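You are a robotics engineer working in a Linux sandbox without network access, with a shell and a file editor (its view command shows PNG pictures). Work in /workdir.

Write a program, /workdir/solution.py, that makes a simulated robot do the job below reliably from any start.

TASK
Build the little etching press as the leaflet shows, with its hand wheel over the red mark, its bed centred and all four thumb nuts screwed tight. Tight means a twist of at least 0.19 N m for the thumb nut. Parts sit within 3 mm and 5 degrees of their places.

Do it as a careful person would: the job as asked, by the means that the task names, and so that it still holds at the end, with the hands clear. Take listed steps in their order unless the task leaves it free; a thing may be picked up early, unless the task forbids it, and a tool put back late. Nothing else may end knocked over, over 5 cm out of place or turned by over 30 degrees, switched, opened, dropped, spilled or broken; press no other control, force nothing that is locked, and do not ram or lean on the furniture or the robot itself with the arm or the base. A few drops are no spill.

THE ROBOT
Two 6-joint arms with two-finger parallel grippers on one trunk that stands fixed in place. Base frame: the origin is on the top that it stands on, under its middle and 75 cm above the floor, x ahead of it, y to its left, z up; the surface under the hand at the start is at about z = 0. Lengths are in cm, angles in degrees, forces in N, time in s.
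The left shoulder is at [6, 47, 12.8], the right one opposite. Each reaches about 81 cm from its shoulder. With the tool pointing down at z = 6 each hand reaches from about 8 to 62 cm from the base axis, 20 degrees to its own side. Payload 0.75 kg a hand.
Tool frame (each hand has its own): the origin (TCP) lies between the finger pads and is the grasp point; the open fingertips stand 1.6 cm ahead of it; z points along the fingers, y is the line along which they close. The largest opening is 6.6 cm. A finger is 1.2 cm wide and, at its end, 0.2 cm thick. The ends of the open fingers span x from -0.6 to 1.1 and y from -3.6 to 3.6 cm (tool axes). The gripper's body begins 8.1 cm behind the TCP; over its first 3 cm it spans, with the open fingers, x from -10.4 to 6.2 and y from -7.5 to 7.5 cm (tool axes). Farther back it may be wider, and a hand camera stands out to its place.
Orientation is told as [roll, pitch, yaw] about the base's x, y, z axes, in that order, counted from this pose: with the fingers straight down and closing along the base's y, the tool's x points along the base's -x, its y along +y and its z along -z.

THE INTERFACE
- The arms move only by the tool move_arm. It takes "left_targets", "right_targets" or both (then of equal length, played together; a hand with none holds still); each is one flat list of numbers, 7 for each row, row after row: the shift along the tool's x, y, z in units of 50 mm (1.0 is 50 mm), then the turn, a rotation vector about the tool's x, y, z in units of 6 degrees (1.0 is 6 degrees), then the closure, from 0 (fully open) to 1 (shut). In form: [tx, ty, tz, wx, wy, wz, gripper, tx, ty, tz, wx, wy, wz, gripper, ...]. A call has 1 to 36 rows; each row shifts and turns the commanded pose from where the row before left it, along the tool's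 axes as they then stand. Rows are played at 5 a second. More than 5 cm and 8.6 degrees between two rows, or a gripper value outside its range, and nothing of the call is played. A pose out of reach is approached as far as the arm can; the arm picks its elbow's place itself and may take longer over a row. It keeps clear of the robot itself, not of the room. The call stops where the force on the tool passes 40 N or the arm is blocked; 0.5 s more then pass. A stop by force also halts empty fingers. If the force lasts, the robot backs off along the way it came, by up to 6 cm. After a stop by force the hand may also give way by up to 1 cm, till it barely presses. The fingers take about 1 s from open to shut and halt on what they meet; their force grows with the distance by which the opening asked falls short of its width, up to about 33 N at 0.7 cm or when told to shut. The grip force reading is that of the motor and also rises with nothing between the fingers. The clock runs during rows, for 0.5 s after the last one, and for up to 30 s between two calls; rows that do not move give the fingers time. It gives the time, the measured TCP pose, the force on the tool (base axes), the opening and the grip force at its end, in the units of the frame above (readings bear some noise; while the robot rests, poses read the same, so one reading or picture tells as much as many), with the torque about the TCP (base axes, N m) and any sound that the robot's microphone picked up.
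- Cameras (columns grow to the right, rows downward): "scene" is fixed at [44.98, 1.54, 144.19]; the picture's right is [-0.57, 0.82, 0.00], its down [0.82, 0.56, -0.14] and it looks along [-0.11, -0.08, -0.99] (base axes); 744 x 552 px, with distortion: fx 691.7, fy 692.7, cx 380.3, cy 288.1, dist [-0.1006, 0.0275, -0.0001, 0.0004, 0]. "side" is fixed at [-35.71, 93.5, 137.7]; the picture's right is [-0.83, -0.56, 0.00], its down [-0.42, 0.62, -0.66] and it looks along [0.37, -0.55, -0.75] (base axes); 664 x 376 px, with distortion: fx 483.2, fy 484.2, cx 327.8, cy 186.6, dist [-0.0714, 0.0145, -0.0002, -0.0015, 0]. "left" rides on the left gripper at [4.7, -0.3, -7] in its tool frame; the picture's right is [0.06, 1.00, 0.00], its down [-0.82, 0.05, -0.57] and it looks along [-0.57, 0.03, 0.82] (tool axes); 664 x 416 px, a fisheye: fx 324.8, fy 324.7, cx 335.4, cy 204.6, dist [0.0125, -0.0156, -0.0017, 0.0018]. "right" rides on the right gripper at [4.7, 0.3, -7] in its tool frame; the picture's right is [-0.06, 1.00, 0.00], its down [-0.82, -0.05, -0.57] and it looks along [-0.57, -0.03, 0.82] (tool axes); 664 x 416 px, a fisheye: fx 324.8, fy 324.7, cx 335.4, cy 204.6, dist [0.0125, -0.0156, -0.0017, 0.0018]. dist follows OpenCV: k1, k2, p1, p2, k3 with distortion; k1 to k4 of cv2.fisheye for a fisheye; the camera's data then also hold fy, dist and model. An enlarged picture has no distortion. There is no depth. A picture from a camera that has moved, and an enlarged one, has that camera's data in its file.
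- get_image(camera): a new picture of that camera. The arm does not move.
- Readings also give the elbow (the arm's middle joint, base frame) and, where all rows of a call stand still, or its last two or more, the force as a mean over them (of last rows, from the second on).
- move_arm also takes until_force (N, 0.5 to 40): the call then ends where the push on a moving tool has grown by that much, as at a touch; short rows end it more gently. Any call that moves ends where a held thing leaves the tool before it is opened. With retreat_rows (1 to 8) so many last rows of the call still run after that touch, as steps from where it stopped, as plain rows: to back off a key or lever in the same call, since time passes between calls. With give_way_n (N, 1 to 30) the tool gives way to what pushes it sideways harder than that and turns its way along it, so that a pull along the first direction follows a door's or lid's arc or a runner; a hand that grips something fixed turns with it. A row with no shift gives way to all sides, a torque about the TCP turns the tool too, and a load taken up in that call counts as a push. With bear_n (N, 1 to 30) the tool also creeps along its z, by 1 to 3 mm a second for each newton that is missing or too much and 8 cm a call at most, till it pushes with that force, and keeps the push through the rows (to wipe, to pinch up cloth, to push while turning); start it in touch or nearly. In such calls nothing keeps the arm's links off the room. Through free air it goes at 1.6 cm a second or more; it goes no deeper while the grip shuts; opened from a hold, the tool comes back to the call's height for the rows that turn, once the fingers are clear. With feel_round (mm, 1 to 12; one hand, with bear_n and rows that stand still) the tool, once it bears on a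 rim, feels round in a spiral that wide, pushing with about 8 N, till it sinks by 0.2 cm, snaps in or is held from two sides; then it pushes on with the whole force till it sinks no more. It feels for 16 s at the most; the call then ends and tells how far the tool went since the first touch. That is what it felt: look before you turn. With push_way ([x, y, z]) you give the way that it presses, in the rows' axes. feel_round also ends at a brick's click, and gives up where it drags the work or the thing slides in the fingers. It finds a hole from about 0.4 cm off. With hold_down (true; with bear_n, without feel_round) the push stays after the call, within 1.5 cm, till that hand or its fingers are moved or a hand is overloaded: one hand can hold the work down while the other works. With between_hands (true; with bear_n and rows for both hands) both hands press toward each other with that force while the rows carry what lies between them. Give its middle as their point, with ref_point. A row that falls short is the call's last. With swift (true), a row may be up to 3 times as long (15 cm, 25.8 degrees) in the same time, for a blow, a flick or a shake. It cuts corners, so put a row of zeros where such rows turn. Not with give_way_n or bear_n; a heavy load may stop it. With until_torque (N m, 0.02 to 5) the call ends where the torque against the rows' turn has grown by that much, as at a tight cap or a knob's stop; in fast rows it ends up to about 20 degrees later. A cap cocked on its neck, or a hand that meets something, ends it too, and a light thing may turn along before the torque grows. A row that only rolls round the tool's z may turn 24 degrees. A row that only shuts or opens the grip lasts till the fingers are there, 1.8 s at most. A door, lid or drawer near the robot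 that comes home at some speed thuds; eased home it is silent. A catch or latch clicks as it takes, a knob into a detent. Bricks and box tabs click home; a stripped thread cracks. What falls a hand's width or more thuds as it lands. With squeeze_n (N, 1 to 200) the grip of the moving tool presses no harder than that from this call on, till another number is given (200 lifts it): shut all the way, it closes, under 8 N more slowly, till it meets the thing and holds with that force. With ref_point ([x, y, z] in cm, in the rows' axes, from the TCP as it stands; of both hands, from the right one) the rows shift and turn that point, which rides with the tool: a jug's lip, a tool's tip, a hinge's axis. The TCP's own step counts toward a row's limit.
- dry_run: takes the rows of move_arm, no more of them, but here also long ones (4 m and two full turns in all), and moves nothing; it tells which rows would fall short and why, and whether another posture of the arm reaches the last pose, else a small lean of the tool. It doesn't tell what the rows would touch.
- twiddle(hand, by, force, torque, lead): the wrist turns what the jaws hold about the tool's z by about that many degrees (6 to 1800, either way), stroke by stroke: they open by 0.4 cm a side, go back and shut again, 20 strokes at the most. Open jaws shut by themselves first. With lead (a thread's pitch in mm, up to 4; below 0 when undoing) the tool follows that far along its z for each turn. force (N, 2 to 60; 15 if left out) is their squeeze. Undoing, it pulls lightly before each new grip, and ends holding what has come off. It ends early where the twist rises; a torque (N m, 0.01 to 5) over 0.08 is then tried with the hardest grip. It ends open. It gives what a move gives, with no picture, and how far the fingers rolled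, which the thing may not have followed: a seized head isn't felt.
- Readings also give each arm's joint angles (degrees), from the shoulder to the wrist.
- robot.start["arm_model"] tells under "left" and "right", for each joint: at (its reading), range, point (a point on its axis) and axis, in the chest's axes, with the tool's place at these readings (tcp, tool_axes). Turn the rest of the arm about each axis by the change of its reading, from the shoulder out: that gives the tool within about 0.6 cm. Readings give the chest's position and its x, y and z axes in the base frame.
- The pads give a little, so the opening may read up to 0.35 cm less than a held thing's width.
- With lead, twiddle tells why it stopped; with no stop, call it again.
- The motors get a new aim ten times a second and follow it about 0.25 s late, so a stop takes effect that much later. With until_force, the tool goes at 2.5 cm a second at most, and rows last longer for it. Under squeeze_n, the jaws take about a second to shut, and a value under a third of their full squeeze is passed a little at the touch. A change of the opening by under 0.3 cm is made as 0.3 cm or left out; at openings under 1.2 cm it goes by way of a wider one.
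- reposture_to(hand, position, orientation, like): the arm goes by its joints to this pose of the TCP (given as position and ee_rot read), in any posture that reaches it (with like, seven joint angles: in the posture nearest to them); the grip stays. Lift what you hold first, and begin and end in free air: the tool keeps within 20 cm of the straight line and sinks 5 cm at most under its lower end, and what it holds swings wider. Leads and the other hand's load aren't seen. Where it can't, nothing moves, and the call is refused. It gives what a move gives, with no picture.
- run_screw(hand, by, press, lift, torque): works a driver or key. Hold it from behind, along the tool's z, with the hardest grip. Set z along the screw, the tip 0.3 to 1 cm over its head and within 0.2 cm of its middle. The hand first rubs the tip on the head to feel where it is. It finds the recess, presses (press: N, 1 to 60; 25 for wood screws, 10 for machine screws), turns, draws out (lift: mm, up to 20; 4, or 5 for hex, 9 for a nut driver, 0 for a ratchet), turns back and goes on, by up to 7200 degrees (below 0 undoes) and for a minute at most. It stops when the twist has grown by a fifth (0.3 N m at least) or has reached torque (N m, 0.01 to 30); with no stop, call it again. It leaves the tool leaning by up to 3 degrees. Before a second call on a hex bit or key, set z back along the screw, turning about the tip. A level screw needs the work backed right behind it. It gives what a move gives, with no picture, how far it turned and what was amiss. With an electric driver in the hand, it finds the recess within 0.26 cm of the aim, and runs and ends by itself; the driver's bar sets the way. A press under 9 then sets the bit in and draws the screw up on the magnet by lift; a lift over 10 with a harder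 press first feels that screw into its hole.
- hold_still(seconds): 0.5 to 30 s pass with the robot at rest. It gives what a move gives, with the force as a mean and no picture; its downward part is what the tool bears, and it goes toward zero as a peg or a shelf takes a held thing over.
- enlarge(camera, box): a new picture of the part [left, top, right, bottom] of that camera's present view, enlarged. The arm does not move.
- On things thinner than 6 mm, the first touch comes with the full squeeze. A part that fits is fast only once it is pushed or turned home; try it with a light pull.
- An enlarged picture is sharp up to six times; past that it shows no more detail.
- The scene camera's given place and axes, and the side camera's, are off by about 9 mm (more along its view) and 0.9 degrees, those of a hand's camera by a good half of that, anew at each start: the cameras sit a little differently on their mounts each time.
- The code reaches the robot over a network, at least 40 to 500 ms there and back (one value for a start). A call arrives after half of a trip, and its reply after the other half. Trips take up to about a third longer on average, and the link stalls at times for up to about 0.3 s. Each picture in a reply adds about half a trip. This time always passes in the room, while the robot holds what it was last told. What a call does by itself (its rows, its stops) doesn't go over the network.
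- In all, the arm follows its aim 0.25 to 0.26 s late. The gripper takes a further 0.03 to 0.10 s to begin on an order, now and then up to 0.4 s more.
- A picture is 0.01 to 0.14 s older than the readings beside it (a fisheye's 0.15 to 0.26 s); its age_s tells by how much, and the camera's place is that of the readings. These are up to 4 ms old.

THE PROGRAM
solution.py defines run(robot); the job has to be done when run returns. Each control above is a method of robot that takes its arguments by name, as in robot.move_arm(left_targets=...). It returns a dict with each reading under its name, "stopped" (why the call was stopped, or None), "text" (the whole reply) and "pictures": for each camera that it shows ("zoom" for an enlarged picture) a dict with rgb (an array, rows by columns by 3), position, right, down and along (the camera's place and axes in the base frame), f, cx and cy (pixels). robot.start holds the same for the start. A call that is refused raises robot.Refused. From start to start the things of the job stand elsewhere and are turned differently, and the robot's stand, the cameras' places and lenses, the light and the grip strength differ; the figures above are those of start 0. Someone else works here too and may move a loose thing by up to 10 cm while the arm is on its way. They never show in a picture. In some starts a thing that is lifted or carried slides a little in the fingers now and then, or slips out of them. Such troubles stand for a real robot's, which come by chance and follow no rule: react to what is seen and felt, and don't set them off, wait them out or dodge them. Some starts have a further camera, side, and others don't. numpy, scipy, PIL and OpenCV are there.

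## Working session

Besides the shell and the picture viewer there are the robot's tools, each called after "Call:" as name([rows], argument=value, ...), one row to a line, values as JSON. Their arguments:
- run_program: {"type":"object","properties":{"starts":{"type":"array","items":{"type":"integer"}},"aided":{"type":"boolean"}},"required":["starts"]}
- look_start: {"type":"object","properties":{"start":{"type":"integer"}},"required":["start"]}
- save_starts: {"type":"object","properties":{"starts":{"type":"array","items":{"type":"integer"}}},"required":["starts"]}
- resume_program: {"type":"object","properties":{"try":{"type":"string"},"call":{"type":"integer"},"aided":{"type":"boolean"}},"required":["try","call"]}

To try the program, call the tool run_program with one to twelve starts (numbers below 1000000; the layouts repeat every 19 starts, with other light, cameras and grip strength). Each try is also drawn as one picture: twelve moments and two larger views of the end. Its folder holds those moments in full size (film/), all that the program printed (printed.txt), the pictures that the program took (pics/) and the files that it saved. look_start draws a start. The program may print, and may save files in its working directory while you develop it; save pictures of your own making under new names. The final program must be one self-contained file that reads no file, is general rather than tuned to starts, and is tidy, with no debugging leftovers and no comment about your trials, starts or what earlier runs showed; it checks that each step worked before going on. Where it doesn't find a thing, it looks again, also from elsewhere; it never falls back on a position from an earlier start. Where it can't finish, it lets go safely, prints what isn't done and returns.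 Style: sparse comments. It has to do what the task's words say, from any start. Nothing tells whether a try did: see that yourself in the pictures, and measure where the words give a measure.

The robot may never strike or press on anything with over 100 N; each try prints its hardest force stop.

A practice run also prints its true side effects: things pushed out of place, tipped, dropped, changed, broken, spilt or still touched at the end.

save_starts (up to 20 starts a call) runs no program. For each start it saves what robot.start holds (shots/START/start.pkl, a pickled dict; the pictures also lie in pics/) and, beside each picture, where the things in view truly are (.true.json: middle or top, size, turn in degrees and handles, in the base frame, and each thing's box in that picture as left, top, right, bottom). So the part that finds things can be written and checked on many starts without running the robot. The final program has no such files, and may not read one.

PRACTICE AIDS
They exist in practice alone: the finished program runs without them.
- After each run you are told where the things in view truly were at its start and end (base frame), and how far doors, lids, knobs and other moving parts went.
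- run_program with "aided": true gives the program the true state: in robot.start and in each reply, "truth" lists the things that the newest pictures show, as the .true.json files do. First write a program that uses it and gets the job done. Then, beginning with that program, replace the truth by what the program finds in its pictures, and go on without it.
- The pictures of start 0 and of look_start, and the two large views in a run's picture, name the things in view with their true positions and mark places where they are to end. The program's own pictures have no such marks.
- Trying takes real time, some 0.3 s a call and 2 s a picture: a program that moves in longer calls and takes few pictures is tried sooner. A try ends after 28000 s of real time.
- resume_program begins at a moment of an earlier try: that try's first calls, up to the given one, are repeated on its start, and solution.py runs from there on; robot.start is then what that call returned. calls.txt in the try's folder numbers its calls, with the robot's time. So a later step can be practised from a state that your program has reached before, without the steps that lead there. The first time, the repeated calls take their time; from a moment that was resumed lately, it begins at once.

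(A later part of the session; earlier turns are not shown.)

```bash
cd /workdir && cat src/10_geom.py src/20_shapes.py
```

```text
"""Builds the little etching press. Lengths are in cm and angles in degrees; poses are 4 x 4 matrices."""
import contextlib
import functools
import itertools

import cv2
import numpy as np
from scipy.linalg import block_diag
from scipy.ndimage import binary_fill_holes
from scipy.optimize import least_squares, linprog
from scipy.spatial import ConvexHull
from scipy.spatial.transform import Rotation

X, Y, Z = np.eye(3)
DOWN = np.diag([-1.0, 1.0, -1.0])
RNG = np.random.default_rng(0)
cv2.setNumThreads(1)


# ---------------------------------------------------------------- geometry

def rot(v):
    return cv2.Rodrigues(np.radians(np.array(v, float)))[0]


def rotvec(R):
    return np.degrees(Rotation.from_matrix(R[:3, :3]).as_rotvec())


def frame(p=(0, 0, 0), R=None):
    T = np.eye(4)
    T[:3, 3] = p
    if R is not None:
        T[:3, :3] = R
    return T


def inv(T):
    return frame(-T[:3, :3].T @ T[:3, 3], T[:3, :3].T)


def apply(T, P):
    return np.asarray(P, float) @ T[:3, :3].T + T[:3, 3]


def norm(v):
    v = np.asarray(v, float)
    return np.sqrt(np.einsum("...i,...i", v, v))


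def unit(v):
    v = np.asarray(v, float)
    return v / (norm(v)[..., None] + 1e-12)


def angle(a, b):
    return np.degrees(np.arccos(np.clip(unit(a) @ unit(b), -1, 1)))


def heading(v):
    return np.degrees(np.arctan2(v[1], v[0]))


def twist(d, pivot):
    """The motion that turns by d[3:6] about pivot and shifts by d[:3]."""
    R = rot(d[3:6])
    return frame(pivot - R @ pivot + d[:3], R)


def gap(A, B):
    """The shift and turn that take pose B to pose A."""
    return np.r_[A[:3, 3] - B[:3, 3], rotvec(A[:3, :3] @ B[:3, :3].T)]


def shifted(T, d):
    return frame(T[:3, 3] + d, T[:3, :3])


def swing(a, b):
    """The least rotation that takes direction a to direction b."""
    n = np.cross(unit(a), unit(b))
    return rot(unit(n) * angle(a, b)) if norm(n) > 1e-9 else np.eye(3)


def between(A, B, step, turn):
    """Poses on the straight way from A to B, without A."""
    d = gap(B, A)
    n = max(1, int(np.ceil(max(norm(d[:3]) / step, norm(d[3:]) / turn))))
    return [frame(A[:3, 3] + d[:3] * i / n, rot(d[3:] * i / n) @ A[:3, :3]) for i in range(1, n + 1)]


def across(axis):
    a = unit(np.cross(axis, X if abs(axis[0]) < 0.9 else Y))
    return a, np.cross(axis, a)


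def circle(centre, axis, r, n):
    a, b = across(unit(axis))
    t = np.arange(n)[:, None] * 2 * np.pi / n
    return centre + r * (a * np.cos(t) + b * np.sin(t)), b * np.cos(t) - a * np.sin(t)


def corners(lo, hi):
    return np.array(list(itertools.product(*zip(lo, hi))), float)


class Shape:
    """A thing's visible edges (sharp ones and outlines of round bodies) and the convex solids that it fills."""

    def __init__(self, spacing=0.25, spin=0):
        self.spacing, self.spin = spacing, spin    # spin: how far its turn about z is always in doubt
        self.edges = np.zeros((0, 8))    # point, tangent, radius of the round body, colour
        self.solids, self.bodies = [], []    # planes with bounding balls; corners with colours
        self.hull, self.skin = np.zeros((2, 0, 3))

    def add(self, P, T, r, colour):
        rows = np.c_[P, np.broadcast_to(T, P.shape), np.full(len(P), r), np.full(len(P), COLOURS.index(colour))]
        self.edges = np.r_[self.edges, rows]

    def line(self, a, b, colour, r=0.0, spacing=None):
        a, b = np.array(a, float), np.array(b, float)
        n = max(2, int(round(norm(b - a) / (spacing or self.spacing) + 0.13)))
        P = a + (b - a) * (np.arange(n)[:, None] + 0.8) / (n + 0.6)
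        for side in ((r, -r) if r else (0,)):
            self.add(P, unit(b - a), side, colour)

    def lines(self, points, colour, **more):
            self.line(a, b, colour, **more)

    def ring(self, centre, axis, r, colour, n=20):
        self.add(*circle(np.array(centre, float), axis, r, n), 0, colour)

    def solid(self, points, colour=None):
        hull, centre = ConvexHull(points), np.mean(points, 0)
        _, first = np.unique(hull.equations.round(5), axis=0, return_index=True)
        self.solids.append((hull.equations[first], centre, norm(points - centre).max()))
        self.bodies.append((points, colour))
        self.hull = np.r_[self.hull, points]
        pairs = {pair for face in hull.simplices for pair in itertools.combinations(sorted(face), 2)}
        skin = np.concatenate([points] + [np.linspace(points[a], points[b], 2 + int(norm(points[a] - points[b]) / 0.4)) for a, b in pairs])
        self.skin = np.r_[self.skin, skin[np.unique(np.round(skin / 0.3), axis=0, return_index=True)[1]]]

    def box(self, lo, hi, colour=None):
        P = corners(lo, hi)
        self.solid(P, colour)
        for a, b in itertools.combinations(P, 2):
            if colour and np.count_nonzero(a != b) == 1:
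                self.line(a, b, colour)
        return self

    def drum(self, a, b, r, colour=None, bevel=0.0, ends=(0, 1), n=20, spacing=None):
        a, b = np.array(a, float), np.array(b, float)
        axis = unit(b - a)
        self.solid(np.r_[circle(a + axis * bevel, axis, r, 12)[0], circle(b - axis * bevel, axis, r, 12)[0]], colour)
        if colour:
            self.line(a + axis * bevel, b - axis * bevel, colour, r, spacing)
            for end in ends:
                self.ring((a, b)[end], axis, r - bevel, colour, n)
        return self

    def include(self, other, T=np.eye(4)):
        E = other.edges.copy()
        E[:, :3], E[:, 3:6] = apply(T, E[:, :3]), E[:, 3:6] @ T[:3, :3].T
        self.edges = np.r_[self.edges, E]
        self.solids += [(planes @ inv(T), apply(T, centre), size) for planes, centre, size in other.solids]
        self.bodies += [(apply(T, points), colour) for points, colour in other.bodies]
        self.hull, self.skin = np.r_[self.hull, apply(T, other.hull)], np.r_[self.skin, apply(T, other.skin)]
        return self

    def outline(self, eye, swell):
        """Edge points, tangents and colours as seen from eye, with the round bodies thicker by the share swell."""
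        P, T, r = self.edges[:, :3], self.edges[:, 3:6], self.edges[:, 6:7] * (1 + swell)
        sight = eye - P
        sight = sight - T * np.sum(sight * T, 1, keepdims=True)
        lean = np.clip(np.abs(r) / (norm(sight)[:, None] + 1e-9), 0, 1)
        sight = unit(sight)
        return P + r * np.sqrt(1 - lean ** 2) * np.cross(T, sight) + np.abs(r) * lean * sight, T, self.edges[:, 7].astype(int)

    def hides(self, eye, P, margin=-0.04):
        hidden = np.zeros(len(P), bool)
        ray = P - eye
        length = norm(ray)
        for planes, centre, size in self.solids:
            ahead, far = ray @ (centre - eye) / length, norm(centre - eye)
            near = np.flatnonzero((far ** 2 - ahead ** 2 < (size + 0.1) ** 2) & (length > far - size) & ~hidden)
            if len(near):
                rate = planes[:, :3] @ ray[near].T + 1e-12
                t = (margin - planes[:, :3] @ eye - planes[:, 3])[:, None] / rate
                hidden[near] = np.where(rate < 0, t, 0).max(0, initial=0) < np.where(rate > 0, t, 1).min(0, initial=1)
        return hidden

    def distance(self, P, cap=2.0):
        """About how far each point lies outside the solids."""
        d = np.full(len(P), cap)
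        for planes, centre, size in self.solids:
            near = np.flatnonzero(norm(P - centre) < size + cap)
            if len(near):
                d[near] = np.minimum(d[near], (planes[:, :3] @ P[near].T + planes[:, 3:]).max(0))
        return d


# ---------------------------------------------------------------- the kit and the gripper

COLOURS = ("steel", "teal", "red", "gold", "cream", "dark", "wood")
MAT, PLATE = 0.8, 2.0    # heights over the table
POST_TOP, NUT_SEAT = 10.38, 9.25
TIP, OPEN = 1.6, 6.6
PAD = 0.35    # the middle of the pads along the tool's x


def base_shape():
    s = Shape(0.4)
    s.box((-9.93, -7.43, -1.2), (9.93, 7.43, -0.03))
    x, y, r = 9.78, 7.28, 0.19
    s.lines([(x, y, -r), (-x, y, -r), (-x, -y, -r), (x, -y, -r), (x, y, -r)], "dark", r=r, spacing=0.6)
    for a, b in itertools.product((-1, 1), repeat=2):
        foot = np.array([3 * a, 5 * b, 0])
        s.drum(foot, foot + Z * (POST_TOP - 0.1), 0.393)
        s.line(foot + Z * 0.3, foot + Z * (POST_TOP - 0.2), "steel", 0.393)
        s.ring(foot + Z * POST_TOP, Z, 0.3, "steel", 12)
        x, top, floor = 7.5 * a, 4.02, 2.72
        s.box((x - 1.2, 3 * b, 0), (x + 1.2, 3.8 * b, floor))
        for k in (-1, 1):
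            s.box((x + 0.335 * k, 3 * b, 0), (x + 1.2 * k, 3.8 * b, top))
            s.line((x + 1.2 * k, 3 * b, top), (x + 1.2 * k, 3.8 * b, top), "dark")
            for y in (3 * b, 3.8 * b):
                s.lines([(x + 1.2 * k, y, 0), (x + 1.2 * k, y, top), (x + 0.535 * k, y, top)], "dark")
                s.lines([(x, y, floor), (x + 0.335 * k, y, floor), (x + 0.335 * k, y, top - 0.2)], "dark")
    for colour, x0, x1, y0, y1 in (("red", -2.015, 2.015, -7.305, -6.275), ("gold", -9.7, -8.285, -2.505, 2.505)):
        s.lines([(x, y, 0.02) for x, y in ((x0, y0), (x1, y0), (x1, y1), (x0, y1), (x0, y0))], colour, spacing=0.2)
    return s


def notch_shape():
    """A bearing block with no edges but the two across its top."""
    s = Shape()
    s.solid(corners((-4.2, -0.9, -1.5), (4.2, 0.9, 0.2)), "teal")
    for a in (-1, 1):
        s.solid(corners((0.65 * a, -0.9, -1.5), (4.2 * a, 0.9, 1.5)), "teal")
        s.line((0.66 * a, -0.88, 1.35), (0.66 * a, 0.88, 1.35), "teal")
    return s


def block_shape():
    s = notch_shape()
    for a in (-1, 1):
        for z in (-1.485, 1.485):
            s.line((4.185 * a, -0.88, z), (4.185 * a, 0.88, z), "teal")
            s.ring((3 * a, 0, z), Z, 0.49, "teal")
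        for y in (-0.885, 0.885):
            s.lines([(0, y, -1.485), (4.185 * a, y, -1.485), (4.185 * a, y, 1.485), (0.85 * a, y, 1.485)], "teal")
            s.line((0.65 * a, y, 0.5), (0.65 * a, y, 1.3), "teal")
            s.line((0, y, 0.2), (0.35 * a, y, 0.2), "teal")
    return s


def bar_shape():
    s = Shape()
    s.box((-4.2, -0.9, -0.5), (4.2, 0.9, 0.5), "cream")
    for a, b in itertools.product((-1, 1), repeat=2):
        s.ring((3 * a, 0, 0.5 * b), Z, 0.48, "cream")
    return s


def bed_shape():
    s = Shape(0.4)
    s.box((-10, -2.9, -0.6), (10, 2.9, 0.6), "cream")
    return s


def sleeve_shape():
    s = Shape(0.15)
    s.drum(-0.7 * Z, 0.7 * Z, 0.8, "steel", n=28)
    for z in (-0.7, 0.7):
        s.ring(z * Z, Z, 0.45, "steel")
    return s


def nut_shape():
    s = Shape(0.15, spin=10)
    s.solid(np.r_[circle(-0.15 * Z, Z, 1.25, 12)[0], circle(0.85 * Z, Z, 1.25, 12)[0]], "gold")
    s.drum(-0.85 * Z, -0.15 * Z, 0.8, "gold", ends=(0,))
    for rim, hole in ((-0.15, -0.85), (0.85, 0.85)):
        s.lines(circle(rim * Z, Z, 1.25, 12)[0][np.arange(13) % 12], "gold")
        s.ring(hole * Z, Z, 0.43, "gold")
    return s


def roller_shape(r, half, axle, end, colour, wheel=False):
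    s = Shape()
    s.drum(-half * Y, half * Y, r, colour, 0.2)
    s.drum(half * Y, end * Y, axle, "steel", ends=(1,), n=12)
    s.drum(-half * Y, -(7.9 if wheel else end) * Y, axle, "steel", ends=() if wheel else (1,), n=12)
    if wheel:
        s.drum(-7.9 * Y, -9.2 * Y, 2.8, "red", 0.15, n=36)
    return s


def cradle_shape(gap, y, height):
    s = Shape(0.14)
    for a, b in itertools.product((-1, 1), repeat=2):
        y0, y1 = (y - 0.4) * b, (y + 0.4) * b
        s.solid(corners((gap * a, y0, -height), (1.4 * a, y1, 0.3)), "wood")
        s.lines([((gap + 0.2) * a, y0, 0.3), (1.4 * a, y0, 0.3), (1.4 * a, y1, 0.3), ((gap + 0.2) * a, y1, 0.3)], "wood")
    return s


@functools.lru_cache(None)
def finger_shape(opening):
    s = Shape()
    sections = ((TIP, -0.2, 0.9, 0, 0.2), (-4, -2, 2.2, 0.45, 2.4), (-5, -2.4, 2.8, 0.5, 2.5), (-7.7, -2, 2.4, 0.4, 2.6))
    for k in (-1, 1):
        s.solid(np.array([(x, k * (opening / 2 + y), z) for z, x0, x1, y0, y1 in sections for x in (x0, x1) for y in (y0, y1)]))
    return s


@functools.lru_cache(None)
def hand_shape(opening):
    s = Shape().include(finger_shape(opening))
    s.box((-2.1, -7.6, -10.4), (2.5, 7.6, -7.6))
    s.box((4, -1.3, -9.3), (6.4, 1.3, -6.7))
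    s.box((-10.6, -2.4, -15.3), (-3, 2.4, -10))
    s.box((-3.4, -3.4, -23), (3.4, 3.4, -9.3))
    return s


class Kind:
    """A sort of part: how it can lie, which turns leave it the same, and how the fingers can take it."""

    def __init__(self, name, count, shape, rests, turns, grips=(), cradle=None):
        self.name, self.count, self.shape, self.cradle = name, count, shape, cradle
        self.small = norm(shape.hull).max() < 2
        self.cradled = cradle and Kind(name, count, Shape().include(shape).include(cradle), [O], turns)
        self.rests = [rot(v) for v in rests]
        self.turns = np.array([frame(R=R) for R in turns])
        self.grasps, self.widths = [], []
        for (axis, width, point, depth), lean, flip in itertools.product(grips, range(0, 360, 9), (1, -1)):
            z = rot(axis * lean) @ (X if axis[2] else Z)
            x = np.cross(flip * axis, z)
            self.grasps.append(frame(point + z * (depth - TIP) - x * PAD, np.c_[x, flip * axis, z]))
            self.widths.append(width)

    def lying(self, rest, x, y, floor, yaw):
        return frame((x, y, floor - (self.shape.hull @ rest[2]).min()), rot(Z * yaw) @ rest)

    def yaws(self, rest, step):
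        """The turns on the table that give different poses."""
        same = [heading(R[:, 0]) % 360 for R in rest @ self.turns[:, :3, :3] @ rest.T if R[2, 2] > 0.999]
        return np.arange(0, min([a for a in same if a > 1] + [360]) - 1, step)


O = np.zeros(3)
HALF = [rot(Z * a) for a in (0, 180)]
ROUND = [rot(Z * a) for a in range(0, 360, 15)]
BASE = Kind("base", 1, base_shape(), [O], HALF[:1])
MARK = Kind("red mark", 1, Shape().box((-2, -0.5, 0), (2, 0.5, 0.1), "red"), [O], HALF)
BLOCK = Kind("bearing block", 4, block_shape(), [O, 90 * X, 90 * Y], HALF,
             [(Y, 1.8, O, 0.8), (Z, 3.0, 1.75 * X, 0.6), (Z, 3.0, -1.75 * X, 0.6)])
BAR = Kind("bridge bar", 2, bar_shape(), [O, 90 * X, 90 * Y], HALF + [R @ rot(180 * X) for R in HALF],
           [(Y, 1.8, O, 0.38), (Y, 1.8, 1.6 * X, 0.38), (Y, 1.8, -1.6 * X, 0.38), (Z, 1.0, O, 0.6)])
BED = Kind("bed", 1, bed_shape(), [O], HALF, [(Y, 5.8, O, 0.3)])
SLEEVE = Kind("sleeve", 4, sleeve_shape(), [O, 90 * Y], ROUND + [R @ rot(180 * Y) for R in ROUND], [(Y, 1.55, O, 0.55)])
NUT = Kind("thumb nut", 4, nut_shape(), [O, 90 * Y, 180 * Y], ROUND, [(Y, 2.4, 0.3 * Z, 0.8)])
LOWER = Kind("lower roller", 1, roller_shape(1.5, 4, 0.6, 6, "steel"), [O], HALF, [(X, 3.0, O, 0.7)], cradle_shape(0.65, 5, 1.8))
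THIN = Kind("thin roller", 2, roller_shape(0.79, 2.85, 0.3, 3.87, "gold"), [O], HALF, [(X, 1.6, O, 0.55)], cradle_shape(0.35, 3.4, 1.2))
TOP = Kind("top roller", 1, roller_shape(1.5, 4, 0.6, 6, "steel", True), [-6 * X], HALF[:1], [(X, 3.0, -Y, 0.8)], cradle_shape(0.65, 5, 3.1))
NOTCH = notch_shape()
KINDS = (TOP, BED, BLOCK, BAR, THIN, NUT, LOWER, SLEEVE)


class Thing:
    """A part, where it was last seen."""

    def __init__(self, kind, T, cradled=False):
        self.kind, self.shape, self.T, self.cradled, self.seated = kind, kind.shape, T, cradled, False


class Seat:
    """A part's place in the base's frame, and how far above it the part first meets the press.

    A seated part is usually within play of that place; one that is seen within slack of it (shifts and turns) can be nowhere else."""

    def __init__(self, kind, x, y, z, entry=None, play=0.05, slack=(0.24, 0.24, 0.24, 3.5, 3.5, 3.5)):
        self.kind, self.T, self.threaded, self.play, self.slack = kind, frame((x, y, z)), entry is None, play, slack
        self.thing, self.tight = None, False
        over_posts = POST_TOP - z - kind.shape.hull[:, 2].min()
        self.entry, self.lift = over_posts if entry is None else entry, over_posts + 1.4


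def leaflet():
    posts, in_slots = list(itertools.product((-3, 3), (-5, 5))), (0.3, 0.8, 0.8, 7, 180, 3)
    return [*(Seat(BLOCK, 0, y, 1.5) for y in (-5, 5)),
            Seat(LOWER, 0, 0, 2.3, 2.2, 0.03, in_slots),
            *(Seat(THIN, x, 0, 3.0, 1.8, slack=in_slots) for x in (-7.5, 7.5)),
            *(Seat(SLEEVE, x, y, 3.7, slack=(0.3, 0.3, 0.45, 8, 8, 180)) for x, y in posts),
            Seat(BED, 0, 0, 4.4, 0.25, (0.3, 0.06, 0.05), (1.0, 0.3, 0.22, 2.5, 1.5, 2)),
            *(Seat(BLOCK, 0, y, 5.9) for y in (-5, 5)),
            Seat(TOP, 0, 0, 6.7, 2.2, 0.03, in_slots),
            *(Seat(BAR, 0, y, 7.9) for y in (-5, 5)),
            *(Seat(NUT, x, y, NUT_SEAT + 0.8, play=(0.05, 0.05, 0.2), slack=(0.24, 0.24, 0.5, 6, 6, 180)) for x, y in posts)]
```

```bash
cd /workdir && cat src/30_vision.py
```

```text
# ---------------------------------------------------------------- pictures

def ramp(x, lo, hi):
    return np.clip((x - lo) / (hi - lo), 0, 1)


def tone(rgb):
    return np.sqrt(rgb + 6) * 10


def slopes(image):
    """The squared gradient times the cosine and the sine of twice its direction, and alone."""
    gx, gy = (np.atleast_3d(cv2.Sobel(image, cv2.CV_32F, *d, scale=1 / 8)) for d in ((1, 0), (0, 1)))
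    xx, yy, xy = (np.einsum("ijk,ijk->ij", a, b) for a, b in ((gx, gx), (gy, gy), (gx, gy)))
    return xx - yy, 2 * xy, xx + yy


def likeness(rgb, colour):
    """How well pixels match a colour, from 0 to 1."""
    r, g, b = (rgb[..., i] + 4 for i in range(3))
    if colour == "teal":
        return ramp(np.minimum(g, 1.15 * b) / r, 1.25, 1.55)
    if colour == "red":
        return ramp(r / np.maximum(g, b), 1.9, 2.6)
    if colour == "gold":
        return ramp(r / b + ramp(g, 225, 255), 2.1, 2.9) * ramp(g / r, 0.38, 0.48) * ramp(r, 25, 45)
    if colour == "wood":
        return ramp(r / b, 1.2, 1.4) * ramp(b / r, 0.36, 0.46) * ramp(g / r, 0.6, 0.68)
    if colour == "cream":
        return ramp(b / r, 0.6, 0.68) * ramp(r / b + 0.1 * ramp(g, 235, 255), 0.98, 1.04) * ramp(g, 95, 135)
    if colour == "dark":
        return ramp(-np.maximum(r, np.maximum(g, b)), -125, -95)
    return np.ones_like(r)


class View:
    """A picture with its camera's pose (x right, y down, z along)."""

    def __init__(self, picture):
        self.rgb = np.asarray(picture["rgb"])
        axes = np.array([picture["right"], picture["down"], picture["along"]], float).T
        self.T = frame(picture["position"], Rotation.from_matrix(axes).as_matrix())
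        self.f = np.array([picture["f"], picture.get("fy", picture["f"])])
        self.c = np.array([picture["cx"], picture["cy"]])
        self.dist = picture.get("dist")
        self.fisheye = picture.get("model") == "fisheye"
        self.size = np.array(self.rgb.shape[1::-1])
        self.blind = []    # shapes that hide things from this camera, with their poses in its frame

    @functools.lru_cache(5)
    def smooth(self):
        return cv2.GaussianBlur(self.rgb.astype(np.float32), (0, 0), 0.8)

    def bend(self, r):
        k = self.dist
        if self.fisheye:
            t = np.arctan(r)
            return t * (1 + k[0] * t ** 2 + k[1] * t ** 4 + k[2] * t ** 6 + k[3] * t ** 8)
        return r if k is None else r * (1 + k[0] * r ** 2 + k[1] * r ** 4)

    def project(self, P):
        Q = apply(inv(self.T), P)
        u = Q[..., :2] / np.maximum(Q[..., 2:], 1e-3)
        r = norm(u)[..., None] + 1e-9
        return u * self.bend(r) / r * self.f + self.c

    def rays(self, uv):
        u = (np.asarray(uv, float) - self.c) / self.f
        r = norm(u)[..., None] + 1e-9
        table = np.tan(np.linspace(0, 1.3 if self.fisheye else 1.1, 600))
        u = u / r * np.interp(r, self.bend(table), table)
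        return unit(np.concatenate([u, np.ones_like(r)], -1)) @ self.T[:3, :3].T

    def ground(self, uv, z):
        ray = self.rays(uv)
        return self.T[:3, 3] + ray * ((z - self.T[2, 3]) / np.minimum(ray[..., 2:], -0.02))

    def covers(self, P, border=4):
        uv = self.project(P)
        ahead = unit(P - self.T[:3, 3]) @ self.T[:3, 2] > 0.55
        return ahead & (uv > border).all(-1) & (uv < self.size - 1 - border).all(-1)

    def sees(self, P, others=()):
        seen = self.covers(P)
        for shape, T in [(shape, self.T @ T) for shape, T in self.blind] + list(others):
            back = inv(T)
            seen[seen] = ~shape.hides(apply(back, self.T[:3, 3]), apply(back, P[seen]), 0.06)
        return seen

    def sharpness(self, P, others=()):
        """How well points show: 1 when seen straight down from 30 cm, 0 when hidden."""
        d = self.T[:3, 3] - P
        return self.sees(P, others) * 30 * np.maximum(d[:, 2], 0) / norm(d) ** 2

    def sample(self, uv):
        uv = np.asarray(uv, np.float32)
        return cv2.remap(self.smooth(), uv[..., 0], uv[..., 1], cv2.INTER_LINEAR, borderMode=cv2.BORDER_REPLICATE)

    @functools.lru_cache(14)
    def edge_maps(self, colour):
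        """For eight directions, how near an edge of that colour is, in cells of 1, 2, 4 ... 32 pixels."""
        cos, sin, power = slopes(tone(self.smooth()))
        weight = power / (power + (2.5 + 2 * np.sqrt(np.median(power[::3, ::3]))) ** 2)
        weight *= 25 + 230 * cv2.dilate(likeness(self.smooth(), colour), np.ones((5, 5)))
        cos, sin = cos / (power + 1e-6), sin / (power + 1e-6)
        layers = [(weight * ramp(cv2.addWeighted(cos, np.cos(a), sin, np.sin(a), 0), 0.55, 0.9)).astype(np.uint8)
                  for a in np.arange(8) * np.pi / 4]
        levels, cell = [], np.ones((2, 2))
        for level in range(6):
            levels.append(np.array([cv2.GaussianBlur(cv2.dilate(m, cell) if level else m, (0, 0), 0.9) for m in layers]))
            layers = [cv2.dilate(m, cell, anchor=(0, 0))[::2, ::2] for m in layers]
        return levels


class Trace:
    """The edges of a shape that one view shows, and how they move in the picture with the shape's pose and swell."""

    def __init__(self, view, shape, T, pivot, others, swell=0.0):
        eye = apply(inv(T), view.T[:3, 3])
        P, tangent, colour = shape.outline(eye, swell)
        keep = np.flatnonzero(view.sees(apply(T, P), others))
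        beyond = P + 0.3 * unit(P - eye) * (shape.edges[:, 6:7] != 0)
        keep = keep[~shape.hides(eye, beyond[keep])]
        P, tangent = apply(T, P[keep]), tangent[keep] @ T[:3, :3].T
        uv = view.project(P)
        G = np.stack([view.project(P + 1e-3 * a) - uv for a in (X, Y, Z)], -1) / 1e-3
        along = np.einsum("nij,nj->ni", G, tangent)
        scale = norm(G.reshape(-1, 6))
        clear = np.flatnonzero(norm(along) > 0.12 * scale)
        if len(clear):    # edges that fall together in the picture count once
            cell = np.floor(uv[clear] / (0.5 * shape.spacing * scale.mean())).astype(int)
            way = np.floor(np.arctan2(along[clear, 1], along[clear, 0]) * 4 / np.pi).astype(int) % 4
            clear = clear[np.sort(np.unique((cell[:, 0] * 4096 + cell[:, 1]) * 4 + way, return_index=True)[1])]
        self.view, self.index, self.uv, self.colour = view, keep[clear], uv[clear], colour[keep[clear]]
        self.normal = unit(along[clear])[:, ::-1] * [1, -1]
        G, arm, spoke = G[clear], P[clear] - pivot, P[clear] - apply(T, shape.edges[self.index, :3])
        self.J = np.concatenate([G, np.radians(np.cross(arm[:, None], G)), G @ spoke[..., None]], -1)
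        self.Jn = np.einsum("ni,nij->nj", self.normal, self.J)

    def support(self, twists, level):
        """How much edge there is under the trace after each of the twists."""
        total, twists = np.zeros(len(twists)), np.c_[twists, np.ones(len(twists))].astype(np.float32)
        way = np.round(np.arctan2(self.normal[:, 1], self.normal[:, 0]) * 8 / np.pi) % 8
        every = 1 + len(self.uv) // 250
        for colour in np.unique(self.colour):
            maps = self.view.edge_maps(COLOURS[colour])[level]
            i = np.flatnonzero(self.colour == colour)[::every]
            motion = np.dstack([self.J[i], self.uv[i]]) / 2 ** level
            motion[:, 1, -1] += way[i] * maps.shape[1]
            u, v = (np.einsum("ti,in->tn", twists, np.ascontiguousarray(motion[:, k].T, np.float32)) for k in (0, 1))
            total += every / 255 * cv2.remap(maps.reshape(-1, maps.shape[2]), u, v, cv2.INTER_NEAREST).sum(1)
        return total

    def measure(self, reach):
        """Along each normal: the offset of the likeliest edge, and its strength from 0 to 1."""
        t = np.arange(-reach - 3, reach + 4)
        line = self.uv[:, None] + self.normal[:, None] * t[:, None]
        side = self.normal[:, None, ::-1] * [1, -1]
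        rgb = self.view.sample(line)
        profile = tone((rgb + self.view.sample(line - 1.5 * side) + self.view.sample(line + 1.5 * side)) / 3)
        match = np.zeros(rgb.shape[:2])
        for colour in np.unique(self.colour):
            match[self.colour == colour] = likeness(rgb[self.colour == colour], COLOURS[colour])
        slope = norm(profile[:, 2:] - profile[:, :-2]) / 2
        before, here, after = slope[:, 1:-3], slope[:, 2:-2], slope[:, 3:-1]
        strength = here ** 2 / (here ** 2 + 2.5 ** 2) * (0.1 + 0.9 * np.maximum(match[:, :-6], match[:, 6:]))
        strength *= (here >= before) & (here > after)
        rank = strength * (1 + 0.12 * np.log(here + 1)) * np.exp(-(t[3:-3] / reach) ** 2)
        i, j = np.arange(len(rank)), rank.argmax(1)
        curve = np.minimum(before[i, j] - 2 * here[i, j] + after[i, j], -1e-6)
        return t[3:-3][j] + np.clip(0.5 * (before[i, j] - after[i, j]) / curve, -0.5, 0.5), strength[i, j]


class Fit:
    """Lays a shape's edges on those in the views. The columns of prior are the twists about pivot by which T may be off."""

    SWELL = 0.04    # round bodies look thicker or thinner by their facets and by what they mirror

    def __init__(self, views, shape, T, prior, pivot=None, others=(), search=True):
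        self.views, self.shape, self.others = views, shape, others
        self.pivot = T[:3, 3].copy() if pivot is None else pivot
        if shape.spin:
            prior = np.c_[prior, shape.spin * np.r_[np.radians(np.cross(T[:3, 2], self.pivot - T[:3, 3])), T[:3, 2]]]
        self.start, self.prior = T, block_diag(prior, self.SWELL)
        self.x = np.zeros(self.prior.shape[1])
        self.T, self.score, self.count = T, 0.0, 0
        self.cov = prior @ prior.T
        if search:
            self.search()
        self.refine()

    def traces(self):
        d = self.prior @ self.x
        self.T = twist(d, self.pivot) @ self.start
        found = [Trace(view, self.shape, self.T, self.pivot + d[:3], self.others, d[6]) for view in self.views]
        return [trace for trace in found if len(trace.uv) > 3]

    def search(self):
        spread = np.eye(len(self.x))
        for _ in range(2):
            traces = self.traces()
            if not traces:
                return
            count = sum(len(trace.uv) for trace in traces)
            crowd = self.x + 1.3 * RNG.normal(size=(1500, len(self.x))) @ spread.T
            crowd[0] = self.x
            blur = [np.sqrt(np.mean(np.sum((trace.Jn @ self.prior @ spread) ** 2, 1))) for trace in traces]
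            stiff = sum((trace.Jn @ self.prior).T @ (trace.Jn @ self.prior) / b ** 2 for trace, b in zip(traces, blur)) / count
            for share in (0.3, 0.15, 0.08, 0.04, 0.04):
                levels = [int(np.clip(np.round(np.log2(share * b + 1e-9)), 0, 5)) for b in blur]
                worth = sum(trace.support((crowd - self.x) @ self.prior.T, level) for trace, level in zip(traces, levels))
                worth = worth / count - 0.004 * np.sum(crowd ** 2, 1)
                best = crowd[np.argsort(-worth)[:60]]
                jitter = np.linalg.cholesky(np.linalg.inv(stiff * len(self.x) / share ** 2 + 6 * np.eye(len(self.x))))
                crowd = np.r_[best, np.repeat(best, 10, 0) + RNG.normal(size=(600, len(self.x))) @ jitter.T]
            self.x = best[0]
            spread = 0.25 * spread

    def refine(self):
        for reach, width in ((7, 3.0), (4, 1.5), (3, 0.9), (3, 0.7)):
            traces = self.traces()
            if not traces:
                return
            offset, strength = np.concatenate([trace.measure(reach) for trace in traces], 1)
            J = np.concatenate([trace.Jn for trace in traces]) @ self.prior
            step = np.zeros(len(self.x))
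            for _ in range(5):
                weight = 0.4 * strength / (1 + ((offset - J @ step) / width) ** 2) ** 2
                H = J.T @ (weight[:, None] * J) + np.eye(len(step))
                step = np.linalg.solve(H, J.T @ (weight * offset) - self.x)
            self.x = self.x + step
        self.T = twist(self.prior @ self.x, self.pivot) @ self.start
        self.cov = self.prior[:6] @ np.linalg.inv(H) @ self.prior[:6].T
        self.count = len(offset)
        self.score = float(np.mean(strength * np.exp(-((offset - J @ step) / 1.3) ** 2)))


def loose(shift, turn, R=None):
    """A prior of independent shifts and turns, along the axes of R."""
    prior = np.diag(np.r_[np.broadcast_to(shift, 3), np.broadcast_to(turn, 3)]).astype(float)
    return np.kron(np.eye(2), np.eye(3) if R is None else R[:3, :3]) @ prior[:, np.diag(prior) > 0]
```

```bash
cd /workdir && cat src/35_find.py
```

```text
# ---------------------------------------------------------------- finding things

def disc(diameter):
    return cv2.getStructuringElement(cv2.MORPH_ELLIPSE, (int(diameter / Chart.STEP) | 1,) * 2)


def match(rgb, colour):
    """Like likeness, for a chart. Bare steel mirrors what is round it, and is known by standing out in light and dark."""
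    if colour != "steel":
        return likeness(rgb, colour)
    grey = np.log(rgb.sum(2) + 30)
    relief = cv2.morphologyEx(grey, cv2.MORPH_CLOSE, disc(3.4)) - cv2.morphologyEx(grey, cv2.MORPH_OPEN, disc(3.4))
    return ramp(relief, 0.1, 0.4) * (1 - 0.6 * np.max([likeness(rgb, other) for other in ("wood", "teal", "red", "gold")], 0))


class Chart:
    """The table from above, pieced together from views. Rows run along x and columns along y."""

    STEP, ORIGIN, SIZE = 0.16, np.array([-6.0, -64.0]), (425, 800)
    grid = np.dstack([ORIGIN + STEP * np.indices(SIZE).transpose(1, 2, 0), np.zeros(SIZE)])

    def __init__(self, views):
        self.views, self.layers = views, {}
        self.rgb, sharpness, _ = self.layer(1.5)
        self.shown, self.clear = sharpness > 0.18, sharpness > 0.4

    def layer(self, z):
        """The picture of the plane at height z, how well it shows each cell, and its edges."""
        if z not in self.layers:
            total, weights = np.zeros(self.grid.shape, np.float32), np.zeros(self.SIZE, np.float32)
            coarse = self.grid[2::5, 2::5] + z * Z
            for view in self.views:
                sharp = view.sharpness(coarse.reshape(-1, 3)).reshape(coarse.shape[:2])
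                inside = ramp(cv2.distanceTransform((sharp > 0).astype(np.uint8), cv2.DIST_L2, 3), 1, 4)
                weight = cv2.resize((inside * sharp ** 6).astype(np.float32), self.SIZE[::-1]) ** 2
                total += view.sample(cv2.resize(view.project(coarse).astype(np.float32), self.SIZE[::-1])) * weight[..., None]
                weights += weight
            rgb, sharp = total / (weights[..., None] + 1e-20), weights ** (1 / 12)
            inner = cv2.erode(np.uint8(sharp > 0.18), disc(0.8))
            self.layers[z] = rgb, sharp, [cv2.GaussianBlur(part * inner, (0, 0), 0.8) for part in self.edges(tone(rgb), 4.0)]
        return self.layers[z]

    @classmethod
    def cell(cls, P):
        cells = np.clip(np.round((P[..., :2] - cls.ORIGIN) / cls.STEP), 0, np.array(cls.SIZE) - 1)
        return tuple(np.moveaxis(np.nan_to_num(cells).astype(int), -1, 0))

    @staticmethod
    def edges(image, knee):
        """Edge strength, up to 1, times the cosine and the sine of twice its direction."""
        cos, sin, power = slopes(image)
        return np.array([cos, sin]) / (power + knee ** 2)

    @classmethod
    def paint(cls, image, shape, T, origin, colour=None):
        for points, own in shape.bodies:
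            if colour in (None, own):
                cells = (apply(T, points)[:, 1::-1] - origin[::-1]) / cls.STEP
                cv2.fillConvexPoly(image, cv2.convexHull(np.round(16 * cells).astype(np.int32)), 1, shift=4)
        return image

    @classmethod
    def apart(cls, placed):
        """How far each cell lies from the placed shapes, seen from above."""
        image = np.zeros(cls.SIZE, np.uint8)
        for shape, T in placed:
            cls.paint(image, shape, T, cls.ORIGIN)
        return cv2.distanceTransform(1 - image, cv2.DIST_L2, 5) * cls.STEP

    def ground(self, B):
        """Which cells are table top, and which are mat. The mat is known by the colour round the base."""
        def region(mask, width):
            mask = cv2.morphologyEx(mask.astype(np.uint8), cv2.MORPH_OPEN, disc(width))
            labels = cv2.connectedComponents(mask)[1]
            return (labels == labels[self.cell(B[:3, 3])]).astype(np.uint8)

        hue = np.log(cv2.medianBlur(self.layer(MAT)[0].astype(np.uint8), 7) + 8.0)
        hue -= hue.mean(2, keepdims=True)
        apart = self.apart([(BASE.shape, B)])
        to_mat = norm(hue - np.median(hue[(apart > 1) & (apart < 2.5) & self.shown], 0))
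        to_wood = norm(hue - np.median(hue[(to_mat > 0.2) & (apart < 20) & self.shown], 0))
        seen = region((to_mat < np.minimum(to_wood, 0.2)) & self.shown | (apart < 1), 1.6) > 0
        mat = np.ones(self.SIZE, bool)
        for along in np.moveaxis(apply(inv(B), self.grid)[..., :2], -1, 0):
            counts, borders = np.histogram(along[seen], np.arange(-80, 80, 2 * self.STEP))
            wide = np.flatnonzero(counts > 0.4 * counts.max())
            mat &= (along > borders[wide[0]]) & (along < borders[wide[-1] + 1])
        table = region((to_wood < np.minimum(to_mat, 0.22)) & self.shown | (cv2.dilate(np.uint8(mat | seen), disc(1.5)) > 0), 1.2)
        return binary_fill_holes(cv2.morphologyEx(table, cv2.MORPH_CLOSE, disc(4.5))), mat

    def guesses(self, kind, rest, free, count):
        """Where the outline and the colours of a kind fit best: x, y and yaw."""
        hull = kind.shape.hull @ rest.T
        n = int(norm(hull[:, :2]).max() / self.STEP) + 4
        rgb, _, grain = self.layer(1.5 * np.clip(np.round((MAT - hull[:, 2].min()) / 1.5), 1, 3))
        colours = {colour: np.float32(match(rgb, colour) * free) for _, colour in kind.shape.bodies}
        j, i, w, h = cv2.boundingRect(min((np.uint8(cv2.blur(mask, (5, 5)) > 0.3) for mask in colours.values()), key=np.sum))
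        window = np.s_[max(i - 2 * n, 0):i + h + 2 * n, max(j - 2 * n, 0):j + w + 2 * n]
        best, turned = np.zeros((2, *free[window].shape))
        for yaw in kind.yaws(rest, 15 if n < 15 else 7.5):
            patches = {colour: self.paint(np.zeros((2 * n + 1,) * 2, np.float32), kind.shape, frame(R=rot(Z * yaw) @ rest),
                                          np.full(2, -n * self.STEP), colour) for colour in colours}
            pattern = self.edges(cv2.GaussianBlur(np.max(list(patches.values()), 0), (0, 0), 0.8), 0.25)
            score = 0.1 + sum(cv2.filter2D(a[window], -1, b) for a, b in zip(grain, pattern / np.hypot(*pattern).sum()))
            for colour, patch in patches.items():
                share = cv2.filter2D(colours[colour][window], -1, patch / patch.sum())
                score *= 0.15 + 0.85 * ramp(share, 0, 0.6) if colour == "steel" else share ** 2
            turned[score > best], best = yaw, np.maximum(best, score * free[window])
        found = []
        for _ in range(count):
            i, j = np.unravel_index(best.argmax(), best.shape)
            if best[i, j] > 0.04:
                found.append((*self.grid[window][i, j, :2], turned[i, j]))
            cv2.circle(best, (int(j), int(i)), max(9, n // 2), 0, -1)
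        return found

    def find(self, kind, count, area, heights, known, hint=None):
        """Fits of up to count things of a kind in the area, apart from the known shapes; the likeliest first."""
        apart = self.apart(known)
        free = area & self.shown & (apart > 0.3)
        many = 2 * count + (7 if kind is SLEEVE and hint is None else 1)
        guesses = [(rest, x, y, yaw + more) for rest in kind.rests for x, y, yaw in self.guesses(kind, rest, free, many)
                   for more in kind.yaws(rest, 180)]
        if kind.small:    # its outline tells little of how it lies
            spots = np.array([guess[1:3] for guess in guesses] + ([] if hint is None else [hint[:2, 3]]))
            guesses = [(rest, *spot, yaw) for i, spot in enumerate(spots) if (norm(spots[:i] - spot) > 0.7).all()
                       for rest in kind.rests for yaw in kind.yaws(rest, 45)]
        starts = [kind.lying(rest, x, y, heights[self.cell(np.array([x, y]))], yaw) for rest, x, y, yaw in guesses]
        fits, found = [], []
        for T in starts + ([] if hint is None else [hint]):
            ring = circle(T[:3, 3] * [1, 1, 0] + 2.2 * Z, Z, 0.5 * norm(kind.shape.hull).max(), 8)[0]
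            worth = [view.sharpness(ring, known).mean() for view in self.views]
            views = [self.views[i] for i in np.argsort(worth)[:-4:-1] if worth[i] > 0.35 * max(worth)]
            fit = Fit(views, kind.shape, T, loose((0.4, 0.4, 0.3), (4, 4, 14 if kind.small else 5)), others=known)
            if fit.score > 0.25:
                fits += [fit, self.rested(kind, fit, heights)]
        for fit, bonus in zip(fits, itertools.cycle((-0.025, 0))):
            fit.worth = fit.score * fit.count / (fit.count + 12) - self.oddness(kind, fit.T, heights) + bonus
            if hint is None:
                fit.worth -= 0.1 * (apart[self.cell(fit.T[:3, 3])] < 0.7)
            else:
                fit.worth += 0.03 * (fit.T[2, :3] @ hint[2, :3] > 0.98 and fit.T[:3, 1] @ hint[:3, 1] > 0.9)
        for fit in sorted(fits, key=lambda fit: -fit.worth):
            core, taken = apply(fit.T, 0.7 * kind.shape.skin), known + [(kind.shape, other.T) for other in found]
            if fit.worth > 0.3 and len(found) < count and all(shape.distance(apply(inv(T), core)).min() > 0 for shape, T in taken):
                found.append(fit)
                fit.T = shifted(fit.T, max(0, -self.margins(kind, fit.T, heights)[1] - 0.2) * Z)
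                if kind is BLOCK and abs(fit.T[2, 2]) > 0.7:
                    up, down = sorted((fit.T, fit.T @ frame(R=rot(180 * X))), key=lambda T: -T[2, 2])
                    fit.T = up if Fit(fit.views, NOTCH, up, loose(0.03, 0.2), search=False).score > 0.1 else down
        return found

    def margins(self, kind, T, heights):
        """How far a thing is above the ground, at the least and at the most, where a step in it is not known exactly."""
        P = apply(T, kind.shape.skin)
        floors = heights[self.cell(P[:, None] + circle(O, Z, 0.4, 4)[0])]
        return (P[:, 2] - floors.max(1)).min(), (P[:, 2] - floors.min(1)).min()

    def oddness(self, kind, T, heights):
        """How unlikely a pose is for a thing at rest."""
        least, most = self.margins(kind, T, heights)
        skew = kind.small * min(np.abs(angle(T[:3, 2], Z) - [0, 90, 180])) / 10
        tall = kind in (BLOCK, BAR) and abs(T[2, 0]) > 0.7
        return np.clip(0.25 * (max(least, -most) - 0.1), 0, 0.12) + 0.02 * (T[2, 2] < 0.9) + min(0.04 * skew, 0.08) + 0.08 * tall

    def rested(self, kind, fit, heights):
        """The nearest fit in which the thing lies on the ground."""
        up = fit.T[2, :3]
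        level = np.sign(up) * (np.abs(up) == np.abs(up).max())
        if kind.small and abs(up[2]) < 0.7:
            level = up * [1, 1, 0]
        if kind.cradle:
            level = Z
        T = frame(fit.T[:3, 3], swing(fit.T[:3, :3] @ level, Z) @ fit.T[:3, :3])
        P, sides = apply(T, kind.shape.skin), np.array(across(Z) if not kind.cradle else T[:3, :2].T)
        limits = [(None, None)] + [(-slope, slope) for slope in (0.3 * (not kind.cradle), 0.3)]
        if kind.small or not kind.grasps:
            limits[1:] = [(0, 0)] * 2
        floors = heights[self.cell(T[:3, 3] if kind.small else P)]
        rise, *slopes = linprog(X, -np.c_[np.ones(len(P)), (P - T[:3, 3]) @ sides.T], P[:, 2] - floors, bounds=limits).x
        eye = fit.views[0].T[:3, 3]
        T = frame(T[:3, 3] + rise * (eye - T[:3, 3]) / (eye[2] - T[2, 3]), swing(Z, Z - slopes @ sides) @ T[:3, :3])
        give = 1 + 3 * (norm(slopes) > 0.01)
        return Fit(fit.views, kind.shape, T, loose((0.1, 0.1, 0.04 * give), (0.2 * give, 0.2 * give, 2)), others=fit.others)
```

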